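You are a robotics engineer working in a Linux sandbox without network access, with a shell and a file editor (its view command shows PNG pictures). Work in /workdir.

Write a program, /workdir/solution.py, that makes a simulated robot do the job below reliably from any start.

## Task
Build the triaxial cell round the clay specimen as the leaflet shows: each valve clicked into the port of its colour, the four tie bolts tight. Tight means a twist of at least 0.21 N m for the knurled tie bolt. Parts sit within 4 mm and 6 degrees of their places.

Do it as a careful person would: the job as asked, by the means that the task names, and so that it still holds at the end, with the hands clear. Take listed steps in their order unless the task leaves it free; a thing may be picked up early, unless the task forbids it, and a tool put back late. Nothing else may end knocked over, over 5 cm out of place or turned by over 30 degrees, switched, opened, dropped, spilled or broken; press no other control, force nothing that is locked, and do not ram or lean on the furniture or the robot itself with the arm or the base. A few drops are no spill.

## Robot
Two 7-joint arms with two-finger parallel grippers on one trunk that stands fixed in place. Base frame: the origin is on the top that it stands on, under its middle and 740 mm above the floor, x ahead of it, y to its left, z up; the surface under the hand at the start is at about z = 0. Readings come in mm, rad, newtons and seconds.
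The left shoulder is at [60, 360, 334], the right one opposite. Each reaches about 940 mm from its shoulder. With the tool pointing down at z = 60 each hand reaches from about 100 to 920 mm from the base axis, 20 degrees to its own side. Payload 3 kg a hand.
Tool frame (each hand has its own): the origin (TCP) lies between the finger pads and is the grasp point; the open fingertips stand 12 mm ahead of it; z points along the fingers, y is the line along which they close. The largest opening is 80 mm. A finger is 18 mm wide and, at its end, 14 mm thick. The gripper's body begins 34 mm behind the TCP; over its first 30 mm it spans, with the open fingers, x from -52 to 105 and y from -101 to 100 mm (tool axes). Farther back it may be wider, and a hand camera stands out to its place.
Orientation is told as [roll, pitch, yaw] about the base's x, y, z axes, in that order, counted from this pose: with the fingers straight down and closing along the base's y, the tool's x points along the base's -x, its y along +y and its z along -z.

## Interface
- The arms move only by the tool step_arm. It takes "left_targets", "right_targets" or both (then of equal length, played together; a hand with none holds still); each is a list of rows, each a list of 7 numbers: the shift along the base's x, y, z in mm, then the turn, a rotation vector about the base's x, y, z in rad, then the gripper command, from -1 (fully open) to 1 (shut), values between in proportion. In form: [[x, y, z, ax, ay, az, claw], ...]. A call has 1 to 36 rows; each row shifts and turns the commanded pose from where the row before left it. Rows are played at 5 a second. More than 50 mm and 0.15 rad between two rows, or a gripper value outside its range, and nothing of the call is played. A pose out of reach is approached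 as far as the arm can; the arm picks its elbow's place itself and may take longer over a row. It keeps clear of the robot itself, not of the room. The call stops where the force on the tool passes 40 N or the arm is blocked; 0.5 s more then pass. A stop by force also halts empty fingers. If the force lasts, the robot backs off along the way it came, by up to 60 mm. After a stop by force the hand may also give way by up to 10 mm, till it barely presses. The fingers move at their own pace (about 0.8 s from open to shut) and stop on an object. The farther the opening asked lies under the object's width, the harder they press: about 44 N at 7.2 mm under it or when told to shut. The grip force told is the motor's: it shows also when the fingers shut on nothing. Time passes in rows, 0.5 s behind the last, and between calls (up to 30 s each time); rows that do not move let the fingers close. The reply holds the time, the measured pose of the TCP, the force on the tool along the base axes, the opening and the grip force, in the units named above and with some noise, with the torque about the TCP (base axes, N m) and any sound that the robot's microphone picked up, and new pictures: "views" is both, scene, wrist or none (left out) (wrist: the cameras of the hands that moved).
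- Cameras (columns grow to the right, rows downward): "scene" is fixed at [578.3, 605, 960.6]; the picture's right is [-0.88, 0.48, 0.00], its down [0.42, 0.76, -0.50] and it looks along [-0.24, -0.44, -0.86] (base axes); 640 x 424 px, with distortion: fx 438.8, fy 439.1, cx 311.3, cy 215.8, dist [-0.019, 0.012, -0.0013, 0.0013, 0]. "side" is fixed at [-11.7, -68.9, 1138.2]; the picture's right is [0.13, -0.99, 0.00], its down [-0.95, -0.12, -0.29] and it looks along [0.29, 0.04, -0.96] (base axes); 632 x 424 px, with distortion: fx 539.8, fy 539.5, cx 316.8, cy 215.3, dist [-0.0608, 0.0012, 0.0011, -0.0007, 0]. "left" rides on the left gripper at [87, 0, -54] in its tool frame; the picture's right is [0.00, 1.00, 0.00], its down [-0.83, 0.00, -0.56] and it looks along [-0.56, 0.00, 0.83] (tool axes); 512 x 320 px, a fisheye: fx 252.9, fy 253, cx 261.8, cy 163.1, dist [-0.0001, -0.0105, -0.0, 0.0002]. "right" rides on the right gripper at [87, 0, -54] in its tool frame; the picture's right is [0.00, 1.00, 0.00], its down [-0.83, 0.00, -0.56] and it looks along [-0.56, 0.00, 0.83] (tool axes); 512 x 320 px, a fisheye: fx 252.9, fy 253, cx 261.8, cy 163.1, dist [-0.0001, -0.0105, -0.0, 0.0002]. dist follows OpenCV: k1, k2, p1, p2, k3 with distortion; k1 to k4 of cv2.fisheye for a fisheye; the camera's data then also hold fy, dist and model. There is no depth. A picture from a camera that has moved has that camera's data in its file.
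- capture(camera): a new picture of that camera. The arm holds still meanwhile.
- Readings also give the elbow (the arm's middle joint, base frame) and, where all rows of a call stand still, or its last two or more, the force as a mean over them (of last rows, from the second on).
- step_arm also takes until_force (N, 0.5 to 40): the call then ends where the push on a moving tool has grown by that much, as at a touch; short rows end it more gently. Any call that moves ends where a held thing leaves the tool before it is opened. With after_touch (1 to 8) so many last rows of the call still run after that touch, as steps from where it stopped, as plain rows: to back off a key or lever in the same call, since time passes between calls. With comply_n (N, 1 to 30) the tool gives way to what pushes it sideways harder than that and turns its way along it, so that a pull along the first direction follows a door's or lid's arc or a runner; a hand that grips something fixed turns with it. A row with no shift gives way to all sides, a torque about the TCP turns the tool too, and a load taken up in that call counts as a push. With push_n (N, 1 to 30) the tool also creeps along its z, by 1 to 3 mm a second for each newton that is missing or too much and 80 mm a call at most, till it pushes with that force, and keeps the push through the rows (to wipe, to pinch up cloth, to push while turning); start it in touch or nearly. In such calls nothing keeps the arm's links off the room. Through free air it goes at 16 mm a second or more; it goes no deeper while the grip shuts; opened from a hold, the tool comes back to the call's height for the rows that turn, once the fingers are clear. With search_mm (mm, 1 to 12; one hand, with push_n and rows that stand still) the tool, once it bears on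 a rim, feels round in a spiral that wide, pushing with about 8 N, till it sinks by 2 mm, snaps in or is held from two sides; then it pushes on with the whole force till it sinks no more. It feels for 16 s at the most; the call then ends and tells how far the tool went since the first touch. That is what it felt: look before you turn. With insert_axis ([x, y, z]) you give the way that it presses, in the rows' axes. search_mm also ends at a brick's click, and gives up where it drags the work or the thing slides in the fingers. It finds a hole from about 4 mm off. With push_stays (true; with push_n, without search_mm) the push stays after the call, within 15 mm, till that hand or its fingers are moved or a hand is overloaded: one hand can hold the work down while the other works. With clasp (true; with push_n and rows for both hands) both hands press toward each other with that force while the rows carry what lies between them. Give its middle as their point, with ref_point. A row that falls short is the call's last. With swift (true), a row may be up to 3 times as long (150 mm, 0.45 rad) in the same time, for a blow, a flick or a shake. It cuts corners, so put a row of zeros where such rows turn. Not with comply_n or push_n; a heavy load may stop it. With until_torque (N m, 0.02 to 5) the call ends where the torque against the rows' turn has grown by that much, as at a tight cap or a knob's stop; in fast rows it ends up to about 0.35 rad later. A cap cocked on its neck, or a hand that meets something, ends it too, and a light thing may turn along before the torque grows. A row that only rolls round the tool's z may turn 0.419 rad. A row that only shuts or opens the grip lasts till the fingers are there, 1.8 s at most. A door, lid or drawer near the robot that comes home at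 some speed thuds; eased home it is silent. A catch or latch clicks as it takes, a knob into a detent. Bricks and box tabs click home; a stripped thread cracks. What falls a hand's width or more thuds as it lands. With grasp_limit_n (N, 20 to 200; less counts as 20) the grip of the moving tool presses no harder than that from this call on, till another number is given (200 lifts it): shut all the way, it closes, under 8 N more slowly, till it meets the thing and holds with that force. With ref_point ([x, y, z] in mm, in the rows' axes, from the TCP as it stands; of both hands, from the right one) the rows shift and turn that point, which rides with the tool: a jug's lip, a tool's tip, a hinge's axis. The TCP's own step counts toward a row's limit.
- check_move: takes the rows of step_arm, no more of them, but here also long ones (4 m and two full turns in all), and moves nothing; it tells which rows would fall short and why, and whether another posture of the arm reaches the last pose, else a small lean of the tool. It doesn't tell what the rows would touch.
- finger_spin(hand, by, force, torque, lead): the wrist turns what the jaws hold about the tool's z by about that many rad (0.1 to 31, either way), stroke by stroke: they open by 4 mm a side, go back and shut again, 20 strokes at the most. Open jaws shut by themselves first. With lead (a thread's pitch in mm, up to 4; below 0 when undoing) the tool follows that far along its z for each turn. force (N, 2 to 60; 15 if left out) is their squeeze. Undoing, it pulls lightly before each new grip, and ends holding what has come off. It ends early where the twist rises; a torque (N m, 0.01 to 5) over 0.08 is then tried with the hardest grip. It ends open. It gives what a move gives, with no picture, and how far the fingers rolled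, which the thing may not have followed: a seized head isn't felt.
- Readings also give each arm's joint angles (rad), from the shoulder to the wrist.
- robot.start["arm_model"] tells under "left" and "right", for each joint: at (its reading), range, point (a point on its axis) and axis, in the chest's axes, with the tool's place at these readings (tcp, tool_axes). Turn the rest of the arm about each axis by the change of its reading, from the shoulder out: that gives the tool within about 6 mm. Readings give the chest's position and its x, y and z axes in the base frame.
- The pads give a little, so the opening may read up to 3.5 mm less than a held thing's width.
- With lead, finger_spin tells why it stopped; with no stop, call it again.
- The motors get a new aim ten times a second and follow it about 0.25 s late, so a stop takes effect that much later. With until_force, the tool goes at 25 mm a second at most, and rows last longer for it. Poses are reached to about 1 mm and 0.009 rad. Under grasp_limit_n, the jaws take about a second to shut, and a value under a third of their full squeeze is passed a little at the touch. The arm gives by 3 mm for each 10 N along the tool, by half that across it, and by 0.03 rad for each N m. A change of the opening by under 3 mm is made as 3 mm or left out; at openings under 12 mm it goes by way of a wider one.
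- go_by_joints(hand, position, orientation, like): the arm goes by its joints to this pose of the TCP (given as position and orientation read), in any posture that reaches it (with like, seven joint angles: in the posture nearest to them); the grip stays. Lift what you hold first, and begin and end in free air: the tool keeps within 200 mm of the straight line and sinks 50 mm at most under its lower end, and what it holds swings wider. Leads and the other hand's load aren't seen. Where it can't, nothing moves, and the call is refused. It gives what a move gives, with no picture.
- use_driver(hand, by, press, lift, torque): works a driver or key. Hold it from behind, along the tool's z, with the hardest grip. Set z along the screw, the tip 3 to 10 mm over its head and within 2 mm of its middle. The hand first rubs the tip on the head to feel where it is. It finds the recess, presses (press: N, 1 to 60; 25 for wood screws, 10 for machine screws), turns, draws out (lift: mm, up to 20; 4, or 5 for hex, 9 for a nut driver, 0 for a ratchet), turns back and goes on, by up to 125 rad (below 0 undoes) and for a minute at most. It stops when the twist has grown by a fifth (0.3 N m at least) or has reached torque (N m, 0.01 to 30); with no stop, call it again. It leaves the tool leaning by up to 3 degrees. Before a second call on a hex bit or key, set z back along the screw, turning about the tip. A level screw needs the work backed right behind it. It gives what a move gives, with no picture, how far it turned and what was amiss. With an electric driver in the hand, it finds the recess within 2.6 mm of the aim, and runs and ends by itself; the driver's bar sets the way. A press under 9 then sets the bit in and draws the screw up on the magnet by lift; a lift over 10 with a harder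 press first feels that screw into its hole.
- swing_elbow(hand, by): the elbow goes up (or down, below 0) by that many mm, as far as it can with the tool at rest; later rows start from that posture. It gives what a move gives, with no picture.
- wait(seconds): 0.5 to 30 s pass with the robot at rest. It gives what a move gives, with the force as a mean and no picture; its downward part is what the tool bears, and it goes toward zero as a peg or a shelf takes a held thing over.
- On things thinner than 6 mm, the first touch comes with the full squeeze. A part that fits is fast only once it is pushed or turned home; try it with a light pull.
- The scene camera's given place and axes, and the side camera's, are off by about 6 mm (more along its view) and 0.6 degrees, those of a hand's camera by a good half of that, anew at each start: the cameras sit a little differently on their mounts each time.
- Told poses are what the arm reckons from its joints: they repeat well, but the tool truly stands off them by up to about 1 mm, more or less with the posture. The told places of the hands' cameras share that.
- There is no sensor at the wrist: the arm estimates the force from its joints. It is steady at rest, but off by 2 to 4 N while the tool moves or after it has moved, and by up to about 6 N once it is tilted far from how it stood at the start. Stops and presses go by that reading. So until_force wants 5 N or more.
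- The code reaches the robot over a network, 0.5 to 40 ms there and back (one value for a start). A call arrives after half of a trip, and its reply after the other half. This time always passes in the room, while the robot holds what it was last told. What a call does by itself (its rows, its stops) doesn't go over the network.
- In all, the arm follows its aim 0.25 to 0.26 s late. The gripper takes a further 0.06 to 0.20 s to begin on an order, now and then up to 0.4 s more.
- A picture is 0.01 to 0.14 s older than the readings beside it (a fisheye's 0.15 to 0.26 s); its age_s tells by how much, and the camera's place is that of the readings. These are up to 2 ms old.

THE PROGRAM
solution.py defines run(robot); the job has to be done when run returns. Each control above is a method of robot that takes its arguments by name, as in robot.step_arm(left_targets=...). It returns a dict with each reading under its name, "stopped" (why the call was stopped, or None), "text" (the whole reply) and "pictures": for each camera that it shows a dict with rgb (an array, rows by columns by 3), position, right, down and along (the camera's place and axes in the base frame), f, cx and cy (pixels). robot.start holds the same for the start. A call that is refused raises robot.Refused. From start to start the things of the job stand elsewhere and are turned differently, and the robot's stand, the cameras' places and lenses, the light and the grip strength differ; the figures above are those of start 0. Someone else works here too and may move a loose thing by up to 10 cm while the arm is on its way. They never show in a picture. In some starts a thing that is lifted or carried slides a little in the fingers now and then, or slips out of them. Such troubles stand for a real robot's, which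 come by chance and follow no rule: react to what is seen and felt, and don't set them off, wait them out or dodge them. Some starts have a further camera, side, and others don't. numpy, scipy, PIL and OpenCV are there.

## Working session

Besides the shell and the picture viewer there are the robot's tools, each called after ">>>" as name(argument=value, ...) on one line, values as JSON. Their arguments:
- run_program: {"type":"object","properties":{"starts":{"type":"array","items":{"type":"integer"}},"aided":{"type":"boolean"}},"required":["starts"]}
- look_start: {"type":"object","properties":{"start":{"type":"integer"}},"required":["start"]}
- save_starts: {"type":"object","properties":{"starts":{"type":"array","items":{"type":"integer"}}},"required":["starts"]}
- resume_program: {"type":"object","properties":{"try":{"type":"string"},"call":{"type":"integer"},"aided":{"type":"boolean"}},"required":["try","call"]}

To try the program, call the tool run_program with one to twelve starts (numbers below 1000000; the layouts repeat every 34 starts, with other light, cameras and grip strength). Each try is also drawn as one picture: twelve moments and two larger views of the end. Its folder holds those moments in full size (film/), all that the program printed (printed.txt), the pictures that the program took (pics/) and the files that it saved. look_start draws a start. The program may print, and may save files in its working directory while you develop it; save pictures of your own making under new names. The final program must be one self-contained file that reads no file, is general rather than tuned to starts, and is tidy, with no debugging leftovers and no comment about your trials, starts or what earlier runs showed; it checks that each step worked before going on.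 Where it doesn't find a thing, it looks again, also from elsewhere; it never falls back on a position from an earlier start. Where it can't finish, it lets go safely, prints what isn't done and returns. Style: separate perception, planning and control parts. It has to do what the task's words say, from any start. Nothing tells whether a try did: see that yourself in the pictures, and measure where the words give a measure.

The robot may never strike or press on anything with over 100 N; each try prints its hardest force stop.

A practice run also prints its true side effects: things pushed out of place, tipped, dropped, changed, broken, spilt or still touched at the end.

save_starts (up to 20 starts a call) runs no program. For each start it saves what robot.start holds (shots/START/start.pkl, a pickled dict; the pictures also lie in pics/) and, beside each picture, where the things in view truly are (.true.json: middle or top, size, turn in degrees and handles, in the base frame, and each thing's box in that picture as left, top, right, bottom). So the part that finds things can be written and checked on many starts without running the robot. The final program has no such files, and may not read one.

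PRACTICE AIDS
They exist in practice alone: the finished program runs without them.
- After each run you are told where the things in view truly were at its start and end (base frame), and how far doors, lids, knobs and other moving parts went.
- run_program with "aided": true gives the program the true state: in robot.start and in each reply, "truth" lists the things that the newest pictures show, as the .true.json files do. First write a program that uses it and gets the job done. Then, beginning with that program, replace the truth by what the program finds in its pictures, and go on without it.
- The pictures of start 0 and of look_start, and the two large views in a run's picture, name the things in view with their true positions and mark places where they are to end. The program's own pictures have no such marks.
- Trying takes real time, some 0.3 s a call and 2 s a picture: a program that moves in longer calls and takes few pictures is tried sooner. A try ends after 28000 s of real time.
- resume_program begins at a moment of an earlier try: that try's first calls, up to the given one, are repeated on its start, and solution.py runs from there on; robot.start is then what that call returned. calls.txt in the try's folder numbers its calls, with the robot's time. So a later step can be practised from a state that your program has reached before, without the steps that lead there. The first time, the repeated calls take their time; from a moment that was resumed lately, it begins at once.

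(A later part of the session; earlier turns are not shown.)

```bash
cd /workdir && cat src/j_job.py
```

```text
# ============================================================================
# The job
# ============================================================================

WayOut = namedtuple("WayOut", "point direction")


class Workshop:
    """The robot's moves, looks and grasps, of which the steps of the job are made."""

    def __init__(self, robot):
        self.rig = Rig(robot)
        self.things, self.arms = self.rig.things, list(self.rig.arms.values())
        self.parked = {}
        self.fitted = []
        self.lost = {}

    # ---- getting about ----

    def plans(self, arm, options, without=(), opening=None, load=True, other_q=None):
        """The options that the arm can follow, best first."""
        room = self.rig.room(arm, without, other_q)
        steps = 1 if all(o.way[0] is o.way[-1] for o in options) else 4
        return best_ways(room, arm.hand, options, arm.carried(opening, load), arm.q, steps)

    def best_for_either(self, options, name):
        """The best plan of either arm for grasping a part, with the other arm parked; or None."""
        plans = []
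        for arm, opening in itertools.product(self.arms, sorted({option.note.opening for option in options})):
            group = [option for option in options if option.note.opening == opening]
            plans += self.plans(arm, group, [name], opening, other_q=self.parked[self.rig.other(arm).hand])[:1]
        return min(plans, key=lambda plan: plan.cost, default=None)

    @contextmanager
    def shunning(self, arm, posture):
        """A posture in which the arm fails is shunned from then on."""
        try:
            yield
        except Trouble:
            if arm.holds or not arm.load:
                arm.shunned.append(posture)
            raise

    def travel(self, arm, posture):
        with self.shunning(arm, posture):
            self.rig.travel(arm, posture)

    def go(self, arm, options, **how):
        """Takes the arm to the entry of the best option, and returns that option."""
        plans = self.plans(arm, options, **how)
        if not plans:
            raise Trouble(f"the {arm.hand} hand has no room")
        self.travel(arm, plans[0].entry)
        return plans[0].option

    def enter(self, plan):
        """Clears the other arm away, and brings the plan's arm to its entry."""
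        arm = self.rig.arms[plan.hand]
        self.park(self.rig.other(arm))
        arm.set_opening(plan.option.note.opening)
        self.travel(arm, plan.entry)
        return arm

    def park(self, arm):
        if arm.hand not in self.parked:
            self.go(arm, parking_options(arm.chain.side))
            self.parked[arm.hand] = arm.q
        self.rig.travel(arm, self.parked[arm.hand])

    def approach(self, arm, tool, direction=EZ, short=0.0, guarded=0.0):
        """Lines up with a pose and goes straight in, to that much short of it; the guarded end goes by feel."""
        start = tool.shifted(direction * dot(arm.pose.p - tool.p, direction))
        if norm(arm.pose.twist_to(start) * vec(1, 1, 1, 100, 100, 100)) > 2:
            arm.glide(start, 60)
        arm.way_out = WayOut(start.p, direction)
        if dot(arm.pose.p - tool.p, direction) > short + guarded + 3:
            arm.glide(tool.shifted((short + guarded) * direction), 70)
        if guarded:
            arm.settle(tool.shifted((short + guarded) * direction))
            arm.glide(tool.shifted(short * direction), 25, until_force=9)
        arm.settle(tool.shifted(short * direction))

    def lower(self, arm, tool, force=6.0, beyond=0.0, speed=8.0, along=0.0):
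        """Lowers the load gently to a tool pose, or a little beyond; returns by how much it stayed short."""
        arm.feel(arm.way_to(tool, along) - beyond * EZ, force, speed)
        self.check_grip(arm)
        return arm.pose.p[2] - tool.p[2]

    def leave(self, arm):
        """Takes the hand back out the way it came in."""
        if arm.way_out:
            point, direction = arm.way_out
            arm.glide(arm.pose.shifted(direction * dot(point - arm.pose.p, direction)), 80)
            arm.way_out = None

    # ---- looking ----

    def survey(self, yaw=0.0):
        """Pictures of the whole table, taken from above everything on it."""
        views = []
        self.things["unseen"] = Pose()
        try:
            for arm in self.arms:
                self.park(self.rig.other(arm))
                arm.set_opening(arm.OPEN)
                side, own = arm.chain.side, []
                for x, y in SURVEY_POINTS[::side]:
                    self.go(arm, viewing_options(arm.eye, vec(x, side * y, 0), 430, side * yaw, 0.3 + abs(yaw)))
                    own.append(self.rig.look(arm))
                arm.eye.white = np.median([view.table_colour() for view in own], axis=0)
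                views += own
        finally:
            del self.things["unseen"]
        return views

    def calibrate(self, arm):
        """Turns the hand round above the base, at two heights, to learn how its camera sits."""
        self.park(self.rig.other(arm))
        base, views = self.things["base"], []
        for height, yaws in ((260, (-3, -1, 1, 3)), (130, (3.4, 1.2, -1.2, -3.4))):
            for yaw in yaws:
                for plan in self.plans(arm, hovering_options(base([0, -24, 0]), height, yaw * np.pi / 4))[:1]:
                    self.travel(arm, plan.entry)
                    views.append(self.of(self.rig.look(arm), "base"))
        fit = calibrate(views, base)
        if fit is None or fit.quality < 0.7:
            raise Trouble(f"the {arm.hand} camera's pictures of the base do not agree")
        self.things["base"] = fit.pose
        return fit

    def get_bearings(self):
        """Finds all things on the table, and learns how the two cameras sit."""
        views = self.survey()
        stock = take_stock(views)
        if len(stock) <= len(STOCK):
            views += self.survey(np.pi / 2)
            stock = take_stock(views)
        if not {"base", "leaflet", "bolt rack"} <= set(stock):
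            raise Trouble("the base, the leaflet or the bolt rack is not seen")
        self.things.update(stock)
        for arm in self.arms[::-1]:
            self.calibrate(arm)
        self.things.update(take_stock(views), base=self.things["base"])

    def of(self, view, name):
        """The view as far as nothing else hides that part in it."""
        loads = {arm.load: arm.pose * arm.held for arm in self.arms if arm.load}
        return view.behind(solids_of({**self.things, **loads}, [name]))

    @property
    def landmark(self):
        """The part by which the cell is found: the base, until the plate hides it."""
        return "plate" if "plate" in self.fitted else "base"

    def note(self, name, pose):
        """Notes where a part is; the rest of the cell goes along with its landmark."""
        if name == self.landmark == "plate":
            pose = Pose.flat(pose.p, self.things[name].yaw + wrap(pose.yaw - self.things[name].yaw, np.pi / 2))
        if name == self.landmark:
            moved = pose * self.things[name].inverse()
            self.things.update({part: moved * self.things[part] for part in ["base"] + self.fitted if part in self.things})
        self.things[name] = pose
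        self.lost.pop(name, None)

    def locate(self, view, name):
        """Finds a resting part in a close view, at its known place or not far from it."""
        view, known = self.of(view, name), self.things[name]
        fit = measure_around([view], name, known)
        pose = fit.pose
        if fit.quality < look_of(name).least - 0.05:
            pose = find([view], name, self.things, [(resting_as(name, known), known.p, 130)])
        if pose is None:
            self.lost[name] = known
            raise Trouble(f"the {name} is not where it was")
        self.note(name, pose)
        return self.things[name]

    def view_from(self, point, distance, yaw):
        """A picture of a point, taken by the nearest free hand."""
        arm = min((arm for arm in self.arms if not arm.load), key=lambda arm: norm(arm.chain.shoulder - point))
        self.park(self.rig.other(arm))
        arm.set_opening(arm.OPEN)
        self.go(arm, viewing_options(arm.eye, point, distance, yaw, 1.0))
        return self.rig.look(arm)

    def seek(self, name):
        """Looks for a part round where it was last, from several sides, and then all over the table."""
        last, pose = self.lost.get(name), None

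        def found_in(views, centre, reach):
            trials = [(resting_as(name, last), last.p, 130)] if last else []
            if name != self.landmark:
                trials += hiding_places(name, self.things, centre, reach)
            return find([self.of(view, name) for view in views], name, self.things, trials)

        if name != self.landmark:
            self.things.pop(name, None)
        if last:
            pose = found_in([self.view_from(last.p - 50 * heading(yaw), 310, yaw) for yaw in (0, 2.1, -2.1)], last.p, 190)
        for yaw in (0.0, np.pi / 2) if not any(arm.load for arm in self.arms) else ():
            pose = pose or found_in(self.survey(yaw), TABLE_MIDDLE, TABLE_REACH)
        if pose is None:
            raise Trouble(f"the {name} is not to be found")
        self.note(name, pose)

    # ---- grasping and letting go ----

    def check_grip(self, arm):
        if not arm.holds:
            raise Trouble(f"the {arm.load} has left the hand")

    def check_load(self, arm, view):
        """Makes sure that the hand still holds its load, and sees how it lies there now."""
        self.check_grip(arm)
        fit = measure_held(view, arm.load, arm.held)
        if fit.quality > 0.3:
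            arm.held = fit.pose

    def grasp(self, arm, name, pose, grip):
        tool = arm.pose
        arm.set_opening(0, grip.force)
        width = arm.opening
        if abs(width - grip.width) > 3 if grip.width else width < 5:
            arm.set_opening(grip.opening)
            raise Trouble(f"the jaws shut to {width:.0f} mm on the {name}")
        arm.load, arm.grip, arm.held = name, grip._replace(width=width), closed_on(tool, pose, grip)

    def let_go(self, arm):
        """Opens the jaws; returns where that leaves the load."""
        pose = arm.pose * arm.held
        arm.set_opening(arm.grip.release)
        arm.load = None
        return pose

    def reach_for(self, name, options_for):
        """Brings a hand above a part by the best of options_for(name, pose), and takes a close look.

        Returns the arm, and the plan with its way corrected by that look.
        """
        for _ in range(4):
            planned = self.things[name]
            plan = self.best_for_either(options_for(name, planned), name)
            if plan is None:
                raise Trouble(f"no hand has room at the {name}")
            arm, spot = self.enter(plan), plan.option.note.height * EZ
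            pose = self.locate(self.rig.look(arm), name)
            twist = vec(pose(spot) - planned(spot), rotvec_of(turn_onto(planned.axis, pose.axis)))
            if norm(twist[:3]) < 4 and norm(twist[3:]) < 0.15:
                return arm, plan._replace(option=plan.option._replace(way=[tool.nudged(twist) for tool in plan.option.way]))
        raise Trouble(f"the {name} does not keep its place")

    def pick(self, name, options_for):
        """Picks a part up; returns the arm."""
        arm, plan = self.reach_for(name, options_for)
        with self.shunning(arm, plan.inner):
            self.approach(arm, plan.option.way[0], guarded=26)
            self.grasp(arm, name, self.things[name], plan.option.note)
        del self.things[name]
        self.leave(arm)
        self.check_grip(arm)
        return arm

    def shoves(self, name, pose):
        return shoves(self.rig.room(self.arms[0], [name]), name, pose)

    def shove(self, name):
        """Pushes a part along the table with one finger."""
        arm, plan = self.reach_for(name, self.shoves)
        _, end, start, _ = plan.option.way
        with self.shunning(arm, plan.inner):
            self.approach(arm, start, guarded=26)
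            self.things[name] = self.lost[name] = self.things[name].shifted(0.8 * (end.p - start.p))
            arm.glide(end, 25, until_force=12)
        self.leave(arm)
        self.seek(name)

    def work_free(self, name):
        """Moves a part that lies in a tight corner to where it can be grasped properly."""
        def cost_of(options_for):
            plan = self.best_for_either(options_for(name, self.things[name]), name)
            return plan.cost if plan else np.inf

        for _ in range(4):
            direct = cost_of(grasps)
            if direct < 7:
                return
            pinched, shoved = cost_of(pinches) + 2, cost_of(self.shoves) + 6
            if direct <= min(pinched, shoved):
                return
            if pinched <= shoved:
                self.set_aside(self.pick(name, pinches))
            else:
                self.shove(name)

    def set_aside(self, arm):
        """Puts the load down on an open stretch of table."""
        name = arm.load
        self.park(self.rig.other(arm))
        spots = free_spots(self.rig.room(arm), arm.pose, name, arm.held, arm.carried(arm.grip.release, load=False))
        tool = self.go(arm, spots, opening=arm.grip.release, load=False).way[0]
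        self.approach(arm, tool, short=20)
        self.lower(arm, tool, speed=15)
        pose = self.let_go(arm)
        self.things[name] = settled(name, pose)
        self.leave(arm)
        self.locate(self.rig.look(arm), name)

    def hand_over(self, giver):
        """Passes a part that is held low to the other hand, which takes its top; returns that arm."""
        taker, name = self.rig.other(giver), giver.load
        grip = GRIPS[kind_of(name)]
        self.check_load(giver, self.rig.look(giver))
        for _ in range(3):
            held = giver.held
            grip = grip._replace(height=max(grip.height, giver.grip.height + 24, held.inverse().p[2] + 24))
            for offer in self.plans(giver, offering_options(held, grip.height, giver.chain.side)):
                tool = offer.option.way[0]
                takes = self.plans(taker, taking_options(tool, tool * held, grip), [name], grip.opening, other_q=offer.inner)
                if takes:
                    break
            else:
                self.set_aside(giver)
                raise Trouble(f"the hands have no room to pass the {name}")
            self.travel(giver, offer.inner)
            self.check_load(giver, self.rig.look(giver))
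            if angle_between(held.axis, giver.held.axis) < 0.12:
                break
        taker.set_opening(grip.opening)
        self.travel(taker, takes[0].entry)
        view = self.rig.look(taker)
        self.check_grip(giver)
        pose = measure([view], name, giver.pose * giver.held, vec(1.5, 1.5, 1.5, 0.01, 0.01, 0.01), reach=6).pose
        take = min((o.way[0] for o in taking_options(giver.pose, pose, grip)), key=lambda t: norm(taker.pose.twist_to(t)[3:]))
        self.approach(taker, take, -take.axis, guarded=18)
        self.grasp(taker, name, pose, grip)
        self.let_go(giver)
        giver.way_out = WayOut(backed_off(giver.pose).p, -giver.pose.axis)
        self.leave(giver)
        self.leave(taker)
        return taker

    def take(self, name):
        """Gets a part into a hand, by its top; returns the arm."""
        arm = next((arm for arm in self.arms if arm.load == name), None)
        if arm and arm.grip.width and arm.held.axis[2] < -0.85:
            return arm
        if arm and abs(arm.held.axis[1]) > 0.7:
            self.set_aside(arm)
            arm = None
        if arm is None:
            if name not in self.things:
                self.seek(name)
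            self.work_free(name)
            arm = self.pick(name, grasps)
        return arm if arm.held.axis[2] < -0.7 else self.hand_over(arm)

    def recover(self):
        """Brings the hands back into free air after a trouble, and looks for what has gone astray."""
        for arm in sorted(self.arms, key=lambda arm: arm.way_out is None):
            arm.rest()
            if arm.load and not arm.holds:
                self.lost[arm.load], arm.load = settled(arm.load, arm.pose * arm.held), None
            if not arm.load and arm.asked_opening == 0:
                arm.set_opening(arm.grip.release)
            self.leave(arm)
        for name in list(self.lost):
            self.seek(name)
```

```bash
cd /workdir && cat src/k_steps.py
```

```text
# Where each stacked part's underside comes to rest, and the height that it must clear to get there.
SEATS = {"ring": (22.0, 44), "stone 1": (44.0, 44), "specimen": (50.4, 50.4), "stone 2": (126.4, 126.4),
         "cap": (132.8, 132.8), "chamber": (27.0, 154), "plate": (161.0, 167)}
PLATE_TOP = SEATS["plate"][0] + PLATE_FACE
BUSH_TOP = 207.0
VALVE_SEAT = 12.0
THREAD_START, NEARLY_HOME, THREAD_END = 19.3, 12.7, 11.5
LEAD = 1.25 / (2 * np.pi)
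FIRST_TURN, LAST_PULL, AT_ONCE = 1.6, 0.7, 0.6
PISTON_SEAT = 148.5
ANVIL_SOCKET = 11.5
PATIENCE = 6000.0


class Builder(Workshop):
    """The steps of the leaflet."""

    def __init__(self, robot):
        super().__init__(robot)
        self.snug = set()
        self.attempt = 0

    # ---- setting a part on the cell ----

    def refit(self, view, name):
        """The pose of a part of the cell, brought up to date if there is a view."""
        if view:
            self.locate(view, self.landmark)
            if self.landmark == "plate":
                base = measure([self.of(view, "base")], "base", self.things["base"], vec(1, 1, 0, 0, 0, 0.01), reach=3)
                if base.quality > 0.7 and base.seen > 60:
                    self.things["base"] = base.pose
        return self.things[name]

    def seat_on(self, name, height, point=(0, 0, 0)):
        """A seat is a function from a view, or None, to a point and the direction up from it."""
        return lambda view: (vec(self.refit(view, name)(point)[:2], height), EZ)

    def bring(self, arm, seat, lift):
        """Carries the load to that high above its seat, and returns the tool pose that sets it there."""
        self.park(self.rig.other(arm))
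        beneath = [name for name in ["base"] + self.fitted if kind_of(name) not in ("valve", "bolt")]
        twist = FIRST_TURN if kind_of(arm.load) == "bolt" else 0.0
        for _ in range(3):
            yaw = self.things["base"].yaw if arm.load == "plate" else None
            options = setting_options(arm.held, seat(None)[0], lift, yaw, twist)
            planned = self.go(arm, options, without=beneath, load=False).way[-2]
            tool = self.aim(arm, planned, seat)
            change = planned.twist_to(tool)
            if norm(change[:3]) < 12 and norm(change[3:]) < 0.2:
                return tool
        raise Trouble(f"the {arm.load} does not come to its place")

    def aim(self, arm, tool, seat):
        """Corrects a tool pose for setting the load on its seat, by a picture of both."""
        view = self.rig.look(arm)
        self.check_load(arm, view)
        point, axis = seat(view)
        return aligned(tool, arm.held, point, axis, self.things["base"].yaw if arm.load == "plate" else None)

    def hover(self, arm, seat, depth):
        """Brings the load to just above what lies depth above its seat; returns the seated tool pose."""
        first = self.bring(arm, seat, depth + 35)
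        self.approach(arm, first, first.R @ arm.held.axis, depth + 8)
        tool = self.aim(arm, first, seat)
        if norm(tool.p - first.p) > 12:
            raise Trouble(f"the {arm.load} or its place has moved")
        return tool

    def dab(self, arm, tool, sink, pivot=0.0):
        """Dabs round an opening with the load's end until that sinks in; returns how far off it went in.

        At the tool pose the end is thought to be level with the opening's rim.  Once in, it sinks
        freely by sink.  With a pivot, the load is not shifted but swung about a point that far up it.
        """
        end, up = tool(arm.held.p), tool.R @ arm.held.axis
        axes = np.array([np.cross(tool.R[:, 1], up), tool.R[:, 1], up])
        spread = vec(0.7 + norm(arm.held.p) / 250, 0.7) * (1 + self.attempt / 3)
        rim, touches = -0.5, []
        for _ in range(25):
            offset = likeliest_spot([t[:2] for t in touches if t[2] > rim - sink / 2], spread) @ axes[:2]
            trial = swung(tool, end + pivot * up, end, offset) if pivot else tool.shifted(offset)
            above = trial.shifted((rim + (3 if touches else 4.5)) * up)
            if pivot:
                arm.glide(above, 40)
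            arm.settle(above, 0.5, pivot)
            self.lower(arm, trial.shifted((rim - sink - 1) * up), along=pivot)
            touch = axes @ (arm.pose(arm.held.p) - end)
            if touch[2] < rim - sink / 2:
                return touch[:2] @ axes[:2]
            rim = max(rim, touch[2])
            touches.append(touch)
            arm.glide(arm.pose.shifted((rim + 3 - touch[2]) * up), 20)
        raise Trouble(f"the {arm.load} does not find its way in")

    def thread(self, arm, seat, depth, sink):
        """Feeds the load's end into an opening that lies depth above its seat; returns the seated tool pose."""
        tool = self.hover(arm, seat, depth)
        return tool.shifted(self.dab(arm, tool.shifted(depth * tool.R @ arm.held.axis), sink))

    def start_rod(self, arm, seat, depth, sink):
        """Starts a long rod into its hole in the plate and stands it straight; returns the seated tool pose.

        Where its end goes in tells how it hangs in the fingers.
        """
        tool = self.hover(arm, seat, depth)
        point, up, closing = tool(arm.held.p), tool.R @ arm.held.axis, tool.R[:, 1]
        offset = 0.8 * self.dab(arm, tool.shifted(depth * up), sink)
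        aside = closing * dot(offset, closing)
        arm.held = tool.inverse() * swung(tool * arm.held, tool.p, point, aside - offset)
        tool = aligned(tool, arm.held, point + aside, up)
        arm.settle(tool.shifted(dot(arm.pose.p - tool.p, up) * up))
        return tool

    def press(self, arm, tool, most, is_home):
        """Pushes the load down by short steps until it is home or the push has grown by most; tells which."""
        unloaded = arm.force[2]
        for _ in range(14):
            if is_home() or arm.force[2] - unloaded > most or arm.shift(vec(0.6 * (tool.p - arm.pose.p)[:2], -1.8, 0, 0, 0), 10):
                break
        return is_home()

    def release(self, arm, height):
        """Lets go of a part that is fitted at that height."""
        name, pose = arm.load, self.let_go(arm)
        self.things[name] = Pose.flat(vec(pose.p[:2], height), pose.yaw)
        self.fitted.append(name)
        self.leave(arm)

    def inspect(self, name, arm, allowed):
        """Makes sure that a part sits on the cell's axis; if not, it counts as not fitted.

        The first look is taken by the arm that has just set it there, if there is one.
        """
        view = arm and self.rig.look(arm)
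        for yaw in (0.0, 2.1, None):
            if view:
                if name != "plate":
                    self.refit(view, name)
                fit = measure_around([self.of(view, name)], name, self.things[name])
                if fit.quality > look_of(name).least - 0.05:
                    break
            if yaw is None:
                self.fitted.remove(name)
                self.lost[name] = self.things[name]
                raise Trouble(f"the {name} is not on the cell")
            view = self.view_from(self.things[name].p, 260, yaw)
        self.things[name] = fit.pose
        marks = BOLT_HOLES if name == "plate" else np.zeros((1, 3))
        off = cdist(fit.pose(marks)[:, :2], self.things["base"](marks)[:, :2]).min(1).max()
        if off > min(allowed + 0.5 * self.attempt, 3.5):
            self.fitted.remove(name)
            raise Trouble(f"the {name} sits {off:.1f} mm off")

    # ---- the steps ----

    def fit_valve(self, name):
        if name in self.fitted:
            return
        arm = self.take(name)
        self.rig.sounds.clear()
        tool = self.thread(arm, self.seat_on("base", VALVE_SEAT, PORTS[VALVES.index(name)]), DECK + 0.6 - VALVE_SEAT, 2.9)
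        if not self.press(arm, tool, 29, lambda: any("snap" in sound for sound in self.rig.sounds)):
            raise Trouble(f"the {name} does not click")
        self.release(arm, VALVE_SEAT)

    def fit_valves(self):
        """Fits the valves, each time the one that is easiest to grasp."""
        failures = {name: 0 for name in VALVES if name not in self.fitted}
        while failures:
            plans = {name: self.best_for_either(grasps(name, self.things[name]), name)
                     for name in failures if name in self.things}
            name = min(failures, key=lambda name: 100 * failures[name] + (plans[name].cost if plans.get(name) else 50))
            try:
                self.persist(self.fit_valve, name, attempts=3)
                del failures[name]
            except Trouble:
                failures[name] += 1
                self.empty_hands()
                if failures[name] == 3:
                    raise

    def stack(self, name):
        arm = None
        if name not in self.fitted:
            arm = self.take(name)
            height, clears = SEATS[name]
            let_go_at = SPIGOT_TOP + 0.7 if name == "ring" else height
            tool = self.hover(arm, self.seat_on("chamber" if name == "plate" else "base", let_go_at), clears - let_go_at)
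            for level in sorted({clears - let_go_at + 3.5, 12 if name == "chamber" else 3.5}, reverse=True):
                if self.lower(arm, tool.shifted(level * EZ), 8 if level > 4 else 6, speed=25 if name == "chamber" else 8) > 3:
                    raise Trouble(f"something is in the way of the {name}")
                arm.settle(tool.shifted(level * EZ), 0.5)
            if self.lower(arm, tool, beyond=0 if name == "ring" else 1.5) > 2.5:
                raise Trouble(f"the {name} does not go down to its seat")
            self.release(arm, height)
        self.inspect(name, arm, 3.0 if name == "ring" else 2.0)

    def bolt_seat(self, name):
        """The line from a bolt's threaded hole in the base through the plate's hole above it."""
        def seat(view):
            above = self.refit(view, "plate")(BOLT_HOLES + PLATE_FACE * EZ)
            thread = self.things["base"](BOLT_HOLES[BOLTS.index(name)] + THREAD_START * EZ)
            return thread, unit(above[norm(above - thread).argmin()] - thread)
        return seat

    def insert_bolt(self, name):
        """Feeds a bolt through the plate and starts it in its thread, which a light pull proves."""
        if name in self.fitted:
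            return
        arm = self.take(name)
        depth, lead_in = PLATE_TOP - THREAD_START, DECK - THREAD_START
        tool = self.start_rod(arm, self.bolt_seat(name), depth, 8.0)
        up = tool.R @ arm.held.axis
        for height in np.linspace(depth - 10, 8, 4)[1:]:
            if self.lower(arm, tool.shifted(height * up), 10, speed=25, along=depth - height) > 3:
                raise Trouble(f"the {name} sticks in the plate")
        try:
            self.dab(arm, tool.shifted(lead_in * up), lead_in - 0.3, PLATE_TOP - 5 - DECK)
            arm.shift(vec(-up, 0, 0, 0), 10)
            arm.roll(FIRST_TURN)
        except Trouble as trouble:
            print(f"Trouble: {trouble}.")
        if not arm.is_held_down():
            arm.glide(tool.shifted(8 * up), 20)
            raise Trouble(f"the {name} has not caught its thread")
        arm.way_out = WayOut(arm.pose.p + HOVER * EZ, EZ)
        self.release(arm, THREAD_START - FIRST_TURN * LEAD)

    def head_of(self, name, view=None):
        """Where a bolt in the cell is to be gripped."""
        foot, up = self.bolt_seat(name)(view)
        return vec((foot + up * (PLATE_TOP - THREAD_START))[:2], self.things[name].p[2] + GRIPS["bolt"].height)

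    def sink(self, name, by):
        """Notes that a bolt has gone down by that much."""
        bolt = self.things[name]
        self.things[name] = bolt.shifted(-min(by, bolt.p[2] - THREAD_END) * EZ)

    def strokes(self, name, angles):
        """Grips a bolt's head again and again; yields the arm and the angle that it may turn by each time."""
        grip, head = GRIPS["bolt"], self.head_of(name)
        plan = self.best_for_either(winding_options(head, angles), name)
        if plan is None:
            raise Trouble(f"no hand has room to turn the {name}")
        arm = self.enter(plan)
        aimed = plan.option.way[-2].shifted(self.head_of(name, self.rig.look(arm)) - head)

        def tool():
            return Pose(vec(aimed.p[:2], self.things[name].p[2] + grip.height), aimed.R)

        self.approach(arm, tool(), guarded=22)
        arm.way_out = WayOut(plan.option.way[-1].p, EZ)
        for _ in range(int(7 * np.pi / plan.option.note.angle) + 9):
            self.grasp(arm, name, Pose(tool().p - grip.height * EZ), grip)
            arm.load = None
            yield arm, plan.option.note.angle
            arm.set_opening(grip.release)
            arm.roll(-arm.rolled_since(aimed))
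            arm.settle(tool())
        raise Trouble(f"the {name} turns and turns without getting tight")

    def take_hand_off(self, arm):
        arm.set_opening(arm.grip.release)
        self.leave(arm)

    def run_down(self, name):
        """Screws a bolt nearly home."""
        for arm, stroke in self.strokes(name, (4.4, 3.2, 2.0)):
            to_go = (self.things[name].p[2] - NEARLY_HOME) / LEAD
            stroke = np.clip(to_go, 0.3, stroke)
            arm.shift(vec(0, 0, -0.7, 0, 0, 0), 10)
            if arm.roll(stroke):
                raise Trouble(f"the {name} does not turn")
            self.sink(name, stroke * LEAD)
            if to_go - stroke < 0.3:
                return self.take_hand_off(arm)

    def draw_tight(self, name):
        """Turns a bolt until it resists two new grips at once, so that the fingers slip on it.

        That takes well over the twist asked for.  Returns the angle that it turned without resisting.
        """
        given, firm = 0.0, 0
        for arm, stroke in self.strokes(name, (2.0,) if name in self.snug else (3.8, 2.6, 2.0)):
            turned, resisted = arm.wind(stroke - LAST_PULL, 0.12)
            if resisted:
                arm.roll(LAST_PULL, 0.12)
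            self.sink(name, turned * LEAD)
            given, firm = given + turned, firm + 1 if resisted and turned < AT_ONCE else 0
            if firm == 2:
                self.snug.add(name)
                self.take_hand_off(arm)
                return given

    def tighten(self):
        """Runs the bolts down and draws them tight crosswise, round by round, until none gives any more."""
        for name in BOLTS:
            self.persist(self.run_down, name, attempts=4)
        for _ in range(5):
            if max([self.persist(self.draw_tight, name, attempts=4) for name in BOLTS]) < 2 * AT_ONCE:
                return
        print("The bolts still gave a little in the last round.")

    def fit_piston(self, name):
        """Pushes the piston through the bush, in which it rubs, down into the cap's recess."""
        if name in self.fitted:
            return
        arm = self.take(name)
        tool = self.start_rod(arm, self.seat_on("plate", PISTON_SEAT), BUSH_TOP - PISTON_SEAT, 5.0)
        for height in (38, 20, 9):
            if arm.shift(vec(arm.way_to(tool.shifted(height * EZ), BUSH_TOP - PISTON_SEAT - height - 20), 0, 0, 0), 15):
                raise Trouble("the piston sticks in the bush")
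        self.lower(arm, tool, 6, beyond=6, speed=5)
        for _ in range(2):
            if arm.pose.p[2] > tool.p[2] + 1:
                arm.shift(vec(0, 0, tool.p[2] - arm.pose.p[2], 0, 0, 0), 5)
        if arm.pose.p[2] > tool.p[2] + 3:
            raise Trouble("the piston does not reach the cap's recess")
        self.release(arm, (arm.pose * arm.held).p[2])

    def fit_anvil(self, name):
        arm = None
        if name not in self.fitted:
            arm = self.take(name)
            height = self.things["piston"].p[2] + TURNED["piston"][0][2] - ANVIL_SOCKET
            tool = self.thread(arm, self.seat_on("plate", height), ANVIL_SOCKET, 5.5)
            self.press(arm, tool, 12, lambda: arm.pose.p[2] < tool.p[2] + 1.8)
            if arm.pose.p[2] > tool.p[2] + 3:
                raise Trouble("the anvil does not go down on the piston")
            self.release(arm, height)
        self.inspect(name, arm, 3.0)

    # ---- the whole ----

    def persist(self, step, *arguments, attempts=6):
        """Does a step; after a trouble it puts things right and tries again."""
        for self.attempt in range(attempts):
            try:
                if self.attempt:
                    self.recover()
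                return step(*arguments)
            except Trouble as trouble:
                print(f"Trouble: {trouble}.")
                if self.attempt == attempts - 1 or self.rig.reply["clock"] > PATIENCE:
                    raise

    def empty_hands(self):
        """Gets the hands out of the work, and puts down on the table what they hold."""
        self.lost.clear()
        self.recover()
        for arm in self.arms:
            if arm.load:
                self.set_aside(arm)

    def stand_back(self):
        self.empty_hands()
        for arm in self.arms:
            self.park(arm)

    def steps(self):
        """The leaflet's steps in their order, each with its title."""
        def tried(step, *arguments):
            return lambda: self.persist(step, *arguments)

        return [("finding the parts", tried(self.get_bearings)), ("valves", self.fit_valves),
                *[(name, tried(self.stack, name)) for name in SEATS],
                *[(name, tried(self.insert_bolt, name)) for name in BOLTS], ("tightening", self.tighten),
                ("piston", tried(self.fit_piston, "piston")), ("anvil", tried(self.fit_anvil, "anvil"))]


def run(robot):
    job = Builder(robot)
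    steps = job.steps()
    try:
        while steps:
            steps[0][1]()
            steps.pop(0)
        print("The cell is built.")
    except Trouble:
        print("Not done:", ", ".join(title for title, _ in steps))
    try:
        job.persist(job.stand_back, attempts=3)
    except Trouble:
        print("The arms could not be taken back to their places of rest.")
```

```bash
cd /workdir && cat src/h_ctrl.py src/a_head.py src/c_parts.py
```

```text
# ============================================================================
# Control
# ============================================================================

class Trouble(Exception):
    """A step did not go as planned; it can be tried again."""


class Arm:
    """One arm with its gripper and camera."""

    OPEN = 80.0

    def __init__(self, rig, hand):
        self.rig, self.robot, self.hand = rig, rig.robot, hand
        self.chain = Chain(rig.robot.start, hand)
        self.eye = Eye()
        if hand in rig.robot.start["pictures"]:
            self.eye.note(self.pose, rig.robot.start["pictures"][hand])
        self.asked_opening = self.OPEN
        self.load = self.held = self.grip = None
        self.way_out = None
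        self.shunned = []

    def reading(self, name):
        return np.array(self.rig.reply[f"{self.hand}_{name}"], float)

    @property
    def q(self):
        return self.reading("joint angles")

    @property
    def pose(self):
        return Pose(self.reading("position"), Rotation.from_euler("xyz", self.reading("orientation")).as_matrix() @ TOOL_DOWN)

    @property
    def opening(self):
        return float(self.reading("width"))

    @property
    def force(self):
        return self.reading("wrist_force")

    @property
    def holds(self):
        return self.load is not None and self.opening > 0.45 * self.grip.width

    def carried(self, opening=None, load=True):
        """Spheres round all that rides with the tool."""
        parts = [self.chain.hand, finger_spheres(self.opening if opening is None else opening)]
        if load and self.load:
            parts.append(load_spheres(self.load, self.held))
        return np.vstack(parts)

    def spheres(self, q=None, load=True):
        """Spheres round the whole arm, as it stands or in posture q."""
        carried = self.carried(load=load)
        centres = self.chain.spheres(self.q if q is None else q, carried)
        return np.c_[centres, vec(self.chain.links[:, 3], carried[:, 3])]

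    def call(self, control, **arguments):
        try:
            self.rig.reply = getattr(self.robot, control)(**arguments)
        except self.robot.Refused as refusal:
            raise Trouble(f"{control} was refused: {refusal}") from None
        self.rig.sounds += [line for line in self.rig.reply["text"].splitlines() if line.startswith("heard")]
        return self.rig.reply

    def play(self, twists, **options):
        """Plays rows; returns why they were stopped, or None."""
        rows = [[*map(float, twist), 1 - 2 * self.asked_opening / self.OPEN] for twist in twists]
        for first in range(0, len(rows), 36):
            reply = self.call("step_arm", **{f"{self.hand}_targets": rows[first:first + 36]}, **options)
            if reply["stopped"]:
                return reply["stopped"]
        return None

    def shift(self, twist, speed, **options):
        count = int(np.ceil(max(norm(twist[:3]) / (speed / 5), norm(twist[3:]) / 0.1, 1)))
        return self.play([twist / count] * count, **options)

    def glide(self, pose, speed=100.0, **options):
        """A straight move that is meant to meet nothing.  After a push, the first try falls short."""
        for _ in range(2):
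            stopped = self.shift(self.pose.twist_to(pose), speed, **options)
            if stopped:
                raise Trouble(f"the {self.hand} hand was stopped: {stopped}")
            if norm(self.pose.p - pose.p) < 5:
                return
        raise Trouble(f"the {self.hand} hand does not get there")

    def way_to(self, pose, along=0.0):
        """The shift that a point that far up the load, or else the TCP, has to make to get to a tool pose."""
        point = self.held(along * EZ) if self.load else np.zeros(3)
        return pose(point) - self.pose(point)

    def settle(self, pose, within=0.7, along=0.0):
        """Trims the tool's pose, which a single move reaches to about 1 mm."""
        for _ in range(3):
            way = self.way_to(pose, along)
            if norm(self.pose.twist_to(pose)[3:]) > 0.011:
                self.glide(pose, 40)
            elif norm(way) > within:
                self.glide(self.pose.shifted(way), 40)

    def feel(self, by, force=6.0, speed=10.0):
        """Moves until the tool is pushed back with that force; tells whether it was."""
        return self.shift(vec(by, 0, 0, 0), speed, until_force=force) is not None

    def set_opening(self, opening, force=None):
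        self.asked_opening = float(np.clip(opening, 0, self.OPEN))
        self.play([np.zeros(6)], **({} if force is None else {"grasp_limit_n": force}))

    def is_held_down(self):
        """Tells by light pulls whether the thing in the jaws is fast; if it is not, it ends a little higher."""
        top = self.pose.p[2] + 8
        for _ in range(3):
            height = self.pose.p[2]
            if not self.feel((top + 3 - height) * EZ):
                return False
            if self.pose.p[2] - height < 2.5:
                break
        return True

    def roll(self, angle, step=0.4, **options):
        """Turns about the tool's own axis, clockwise as seen from the wrist."""
        count = int(np.ceil(abs(angle) / step))
        return self.play([vec(0, 0, 0, self.pose.axis * angle / count)] * count, **options)

    def rolled_since(self, pose):
        """How far the upright tool has turned clockwise from that pose."""
        return (pose.yaw - self.pose.yaw + 0.3) % (2 * np.pi) - 0.3

    def wind(self, angle, step):
        """Turns what the jaws hold, unless it resists; returns how far it went and whether it did resist."""
        start = self.pose
        stopped = self.roll(angle, step, until_torque=0.3)
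        if stopped and "torque" not in stopped:
            raise Trouble(f"the {self.hand} hand was stopped in a turn: {stopped}")
        return self.rolled_since(start), stopped is not None

    def rest(self, seconds=0.5):
        self.call("wait", seconds=seconds)

    def go_to_posture(self, q, halvings=4):
        """A straight joint move.  One that is refused is made in halves, a short one by rows."""
        pose = self.chain.pose(q)
        try:
            reply = self.call("go_by_joints", hand=self.hand, position=pose.p.tolist(),
                              orientation=Rotation.from_matrix(pose.R @ TOOL_DOWN).as_euler("xyz").tolist(),
                              like=self.chain.to_ask_for(q).tolist())
        except Trouble:
            if np.abs(q - self.q).max() < 0.12:
                return self.glide(pose)
            if not halvings:
                raise
            self.go_to_posture((self.q + q) / 2, halvings - 1)
            return self.go_to_posture(q, halvings - 1)
        if reply["stopped"]:
            raise Trouble(f"the {self.hand} arm was stopped on its way: {reply['stopped']}")

    def distance_from(self, q):
        """How far any part of the arm is from where it would be in posture q."""
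        here, there = self.chain.spheres(np.array([self.q, q]), self.chain.hand)
        return norm(here - there).max()


class Rig:
    """Both arms, and what is known of the things around them."""

    def __init__(self, robot):
        self.robot, self.reply = robot, robot.start
        self.arms = {hand: Arm(self, hand) for hand in ("left", "right")}
        self.things = {}
        self.sounds = []
        self.rng = np.random.default_rng(0)

    def other(self, arm):
        return self.arms["right" if arm.hand == "left" else "left"]

    def room(self, arm, without=(), other_q=None):
        other = self.other(arm)
        spheres = other.spheres(other_q, other.load not in without)
        return Room(arm.chain, other.chain, spheres, solids_of(self.things, without), arm.shunned)

    def look(self, arm):
        """A picture from an arm's camera, taken at rest."""
        arm.rest()
        picture = self.robot.capture(camera=arm.hand)["pictures"][arm.hand]
        arm.eye.note(arm.pose, picture)
        links = arm.spheres()[np.flatnonzero(arm.chain.link_of < 4)]
        view = View(picture, arm.eye, arm.opening, np.vstack([links, self.other(arm).spheres(load=False)]))
        return view.behind(MAST + [s for a in self.arms.values() for s in robot_solids(a.chain)])

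    def travel(self, arm, goal):
        """Takes an arm to a posture through free air."""
        for _ in range(4):
            if arm.distance_from(goal) < 3:
                return
            path = Router(self.room(arm), arm.q, goal, arm.carried(), arm.load is not None, self.rng).route()
            if path is None:
                raise Trouble(f"no way for the {arm.hand} arm")
            for leg in [leg for a, b in zip([arm.q] + path, path) for leg in legs(arm.chain, a, b)]:
                arm.go_to_posture(leg)
                if arm.distance_from(leg) > 30:
                    break
            else:
                return
        raise Trouble(f"the {arm.hand} arm does not take the planned posture")


"""Build the triaxial cell round the clay specimen, in the leaflet's order.

The file has five parts: the parts' dimensions and plain geometry, perception,
planning, control, and the job itself.  Lengths are in mm, angles in rad.
"""
import copy
import itertools
from collections import namedtuple
from contextlib import contextmanager

import cv2
import numpy as np
from scipy import ndimage
from scipy.optimize import least_squares
from scipy.sparse.csgraph import dijkstra
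from scipy.spatial.distance import cdist
from scipy.spatial.transform import Rotation

# ============================================================================
# The parts.  Each has its origin in the middle of its underside and z upward.
# ============================================================================

COLOURS = ("red", "blue", "green", "yellow")
VALVES = [f"valve {colour}" for colour in COLOURS]
BOLTS = [f"bolt {number}" for number in (1, 2, 3, 4)]
DECK = 22.0
SPIGOT_TOP = 33.0
PEDESTAL_TOP = 44.0
PORTS = np.array([[x, -92.0, DECK] for x in (-57, -19, 19, 57)])
BOLT_HOLES = np.array([[x, y, 0.0] for x, y in ((-44, -44), (44, 44), (44, -44), (-44, 44))])
PLATE_FACE = 18.0
RACK_HOLES = np.array([[x, 0.0, 0.0] for x in (-100, -50, 0, 50, 100)])
LEAFLET_FACE = Pose(R=turn(-EY * 0.96))

# Round parts as (radius, bottom, top) sections.
TURNED = {
    "valve": [(4, 0, 12), (8, 12, 32), (10, 32, 47)],
    "ring": [(46.5, 0, 5)],
    "stone": [(19, 0, 6.4)],
    "specimen": [(19, 0, 76)],
    "cap": [(19, 0, 21)],
    "chamber": [(46, 0, 140)],
    "bolt": [(4, 0, 167), (14, 167, 191)],
    "piston": [(6, 0, 115)],
    "anvil": [(13, 0, 22)],
}
SHAPES = {kind: [Solid.cylinder(*s) for s in sections] for kind, sections in TURNED.items()}
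SHAPES.update({
    "base": [Solid.block((-75, 75), (-112, 64), (0, DECK)), Solid.cylinder(39, 0, SPIGOT_TOP),
             Solid.cylinder(19, 0, PEDESTAL_TOP)],
    "plate": [Solid.block((-57, 57), (-57, 57), (0, PLATE_FACE)), Solid.cylinder(16, 0, 46)],
    "tray": [Solid.block((-125, 125), (-50, 50), (0, 8))],
    "valve stand": [Solid.block((-90, 90), (-22, 22), (0, 22))],
    "bolt rack": [Solid.block((-125, 125), (-30, 30), (0, 50))],
    "unseen": [Solid.block((150, 900), (-800, 800), (0, 270))],
    "leaflet": [Solid.block((0, 310), (-212, 212), (-250, 0)).at(LEAFLET_FACE)],
})


def kind_of(name):
    """'valve red' is a valve and 'stone 2' a stone."""
    return name if name in SHAPES else name.split()[0]


def opaque(name):
    """The solids of a part that hide what is behind them."""
    return [] if name in ("ring", "chamber") else SHAPES[kind_of(name)]


def solids_of(things, without=()):
    return [s.at(pose) for name, pose in things.items() if name not in without for s in SHAPES[kind_of(name)]]
```

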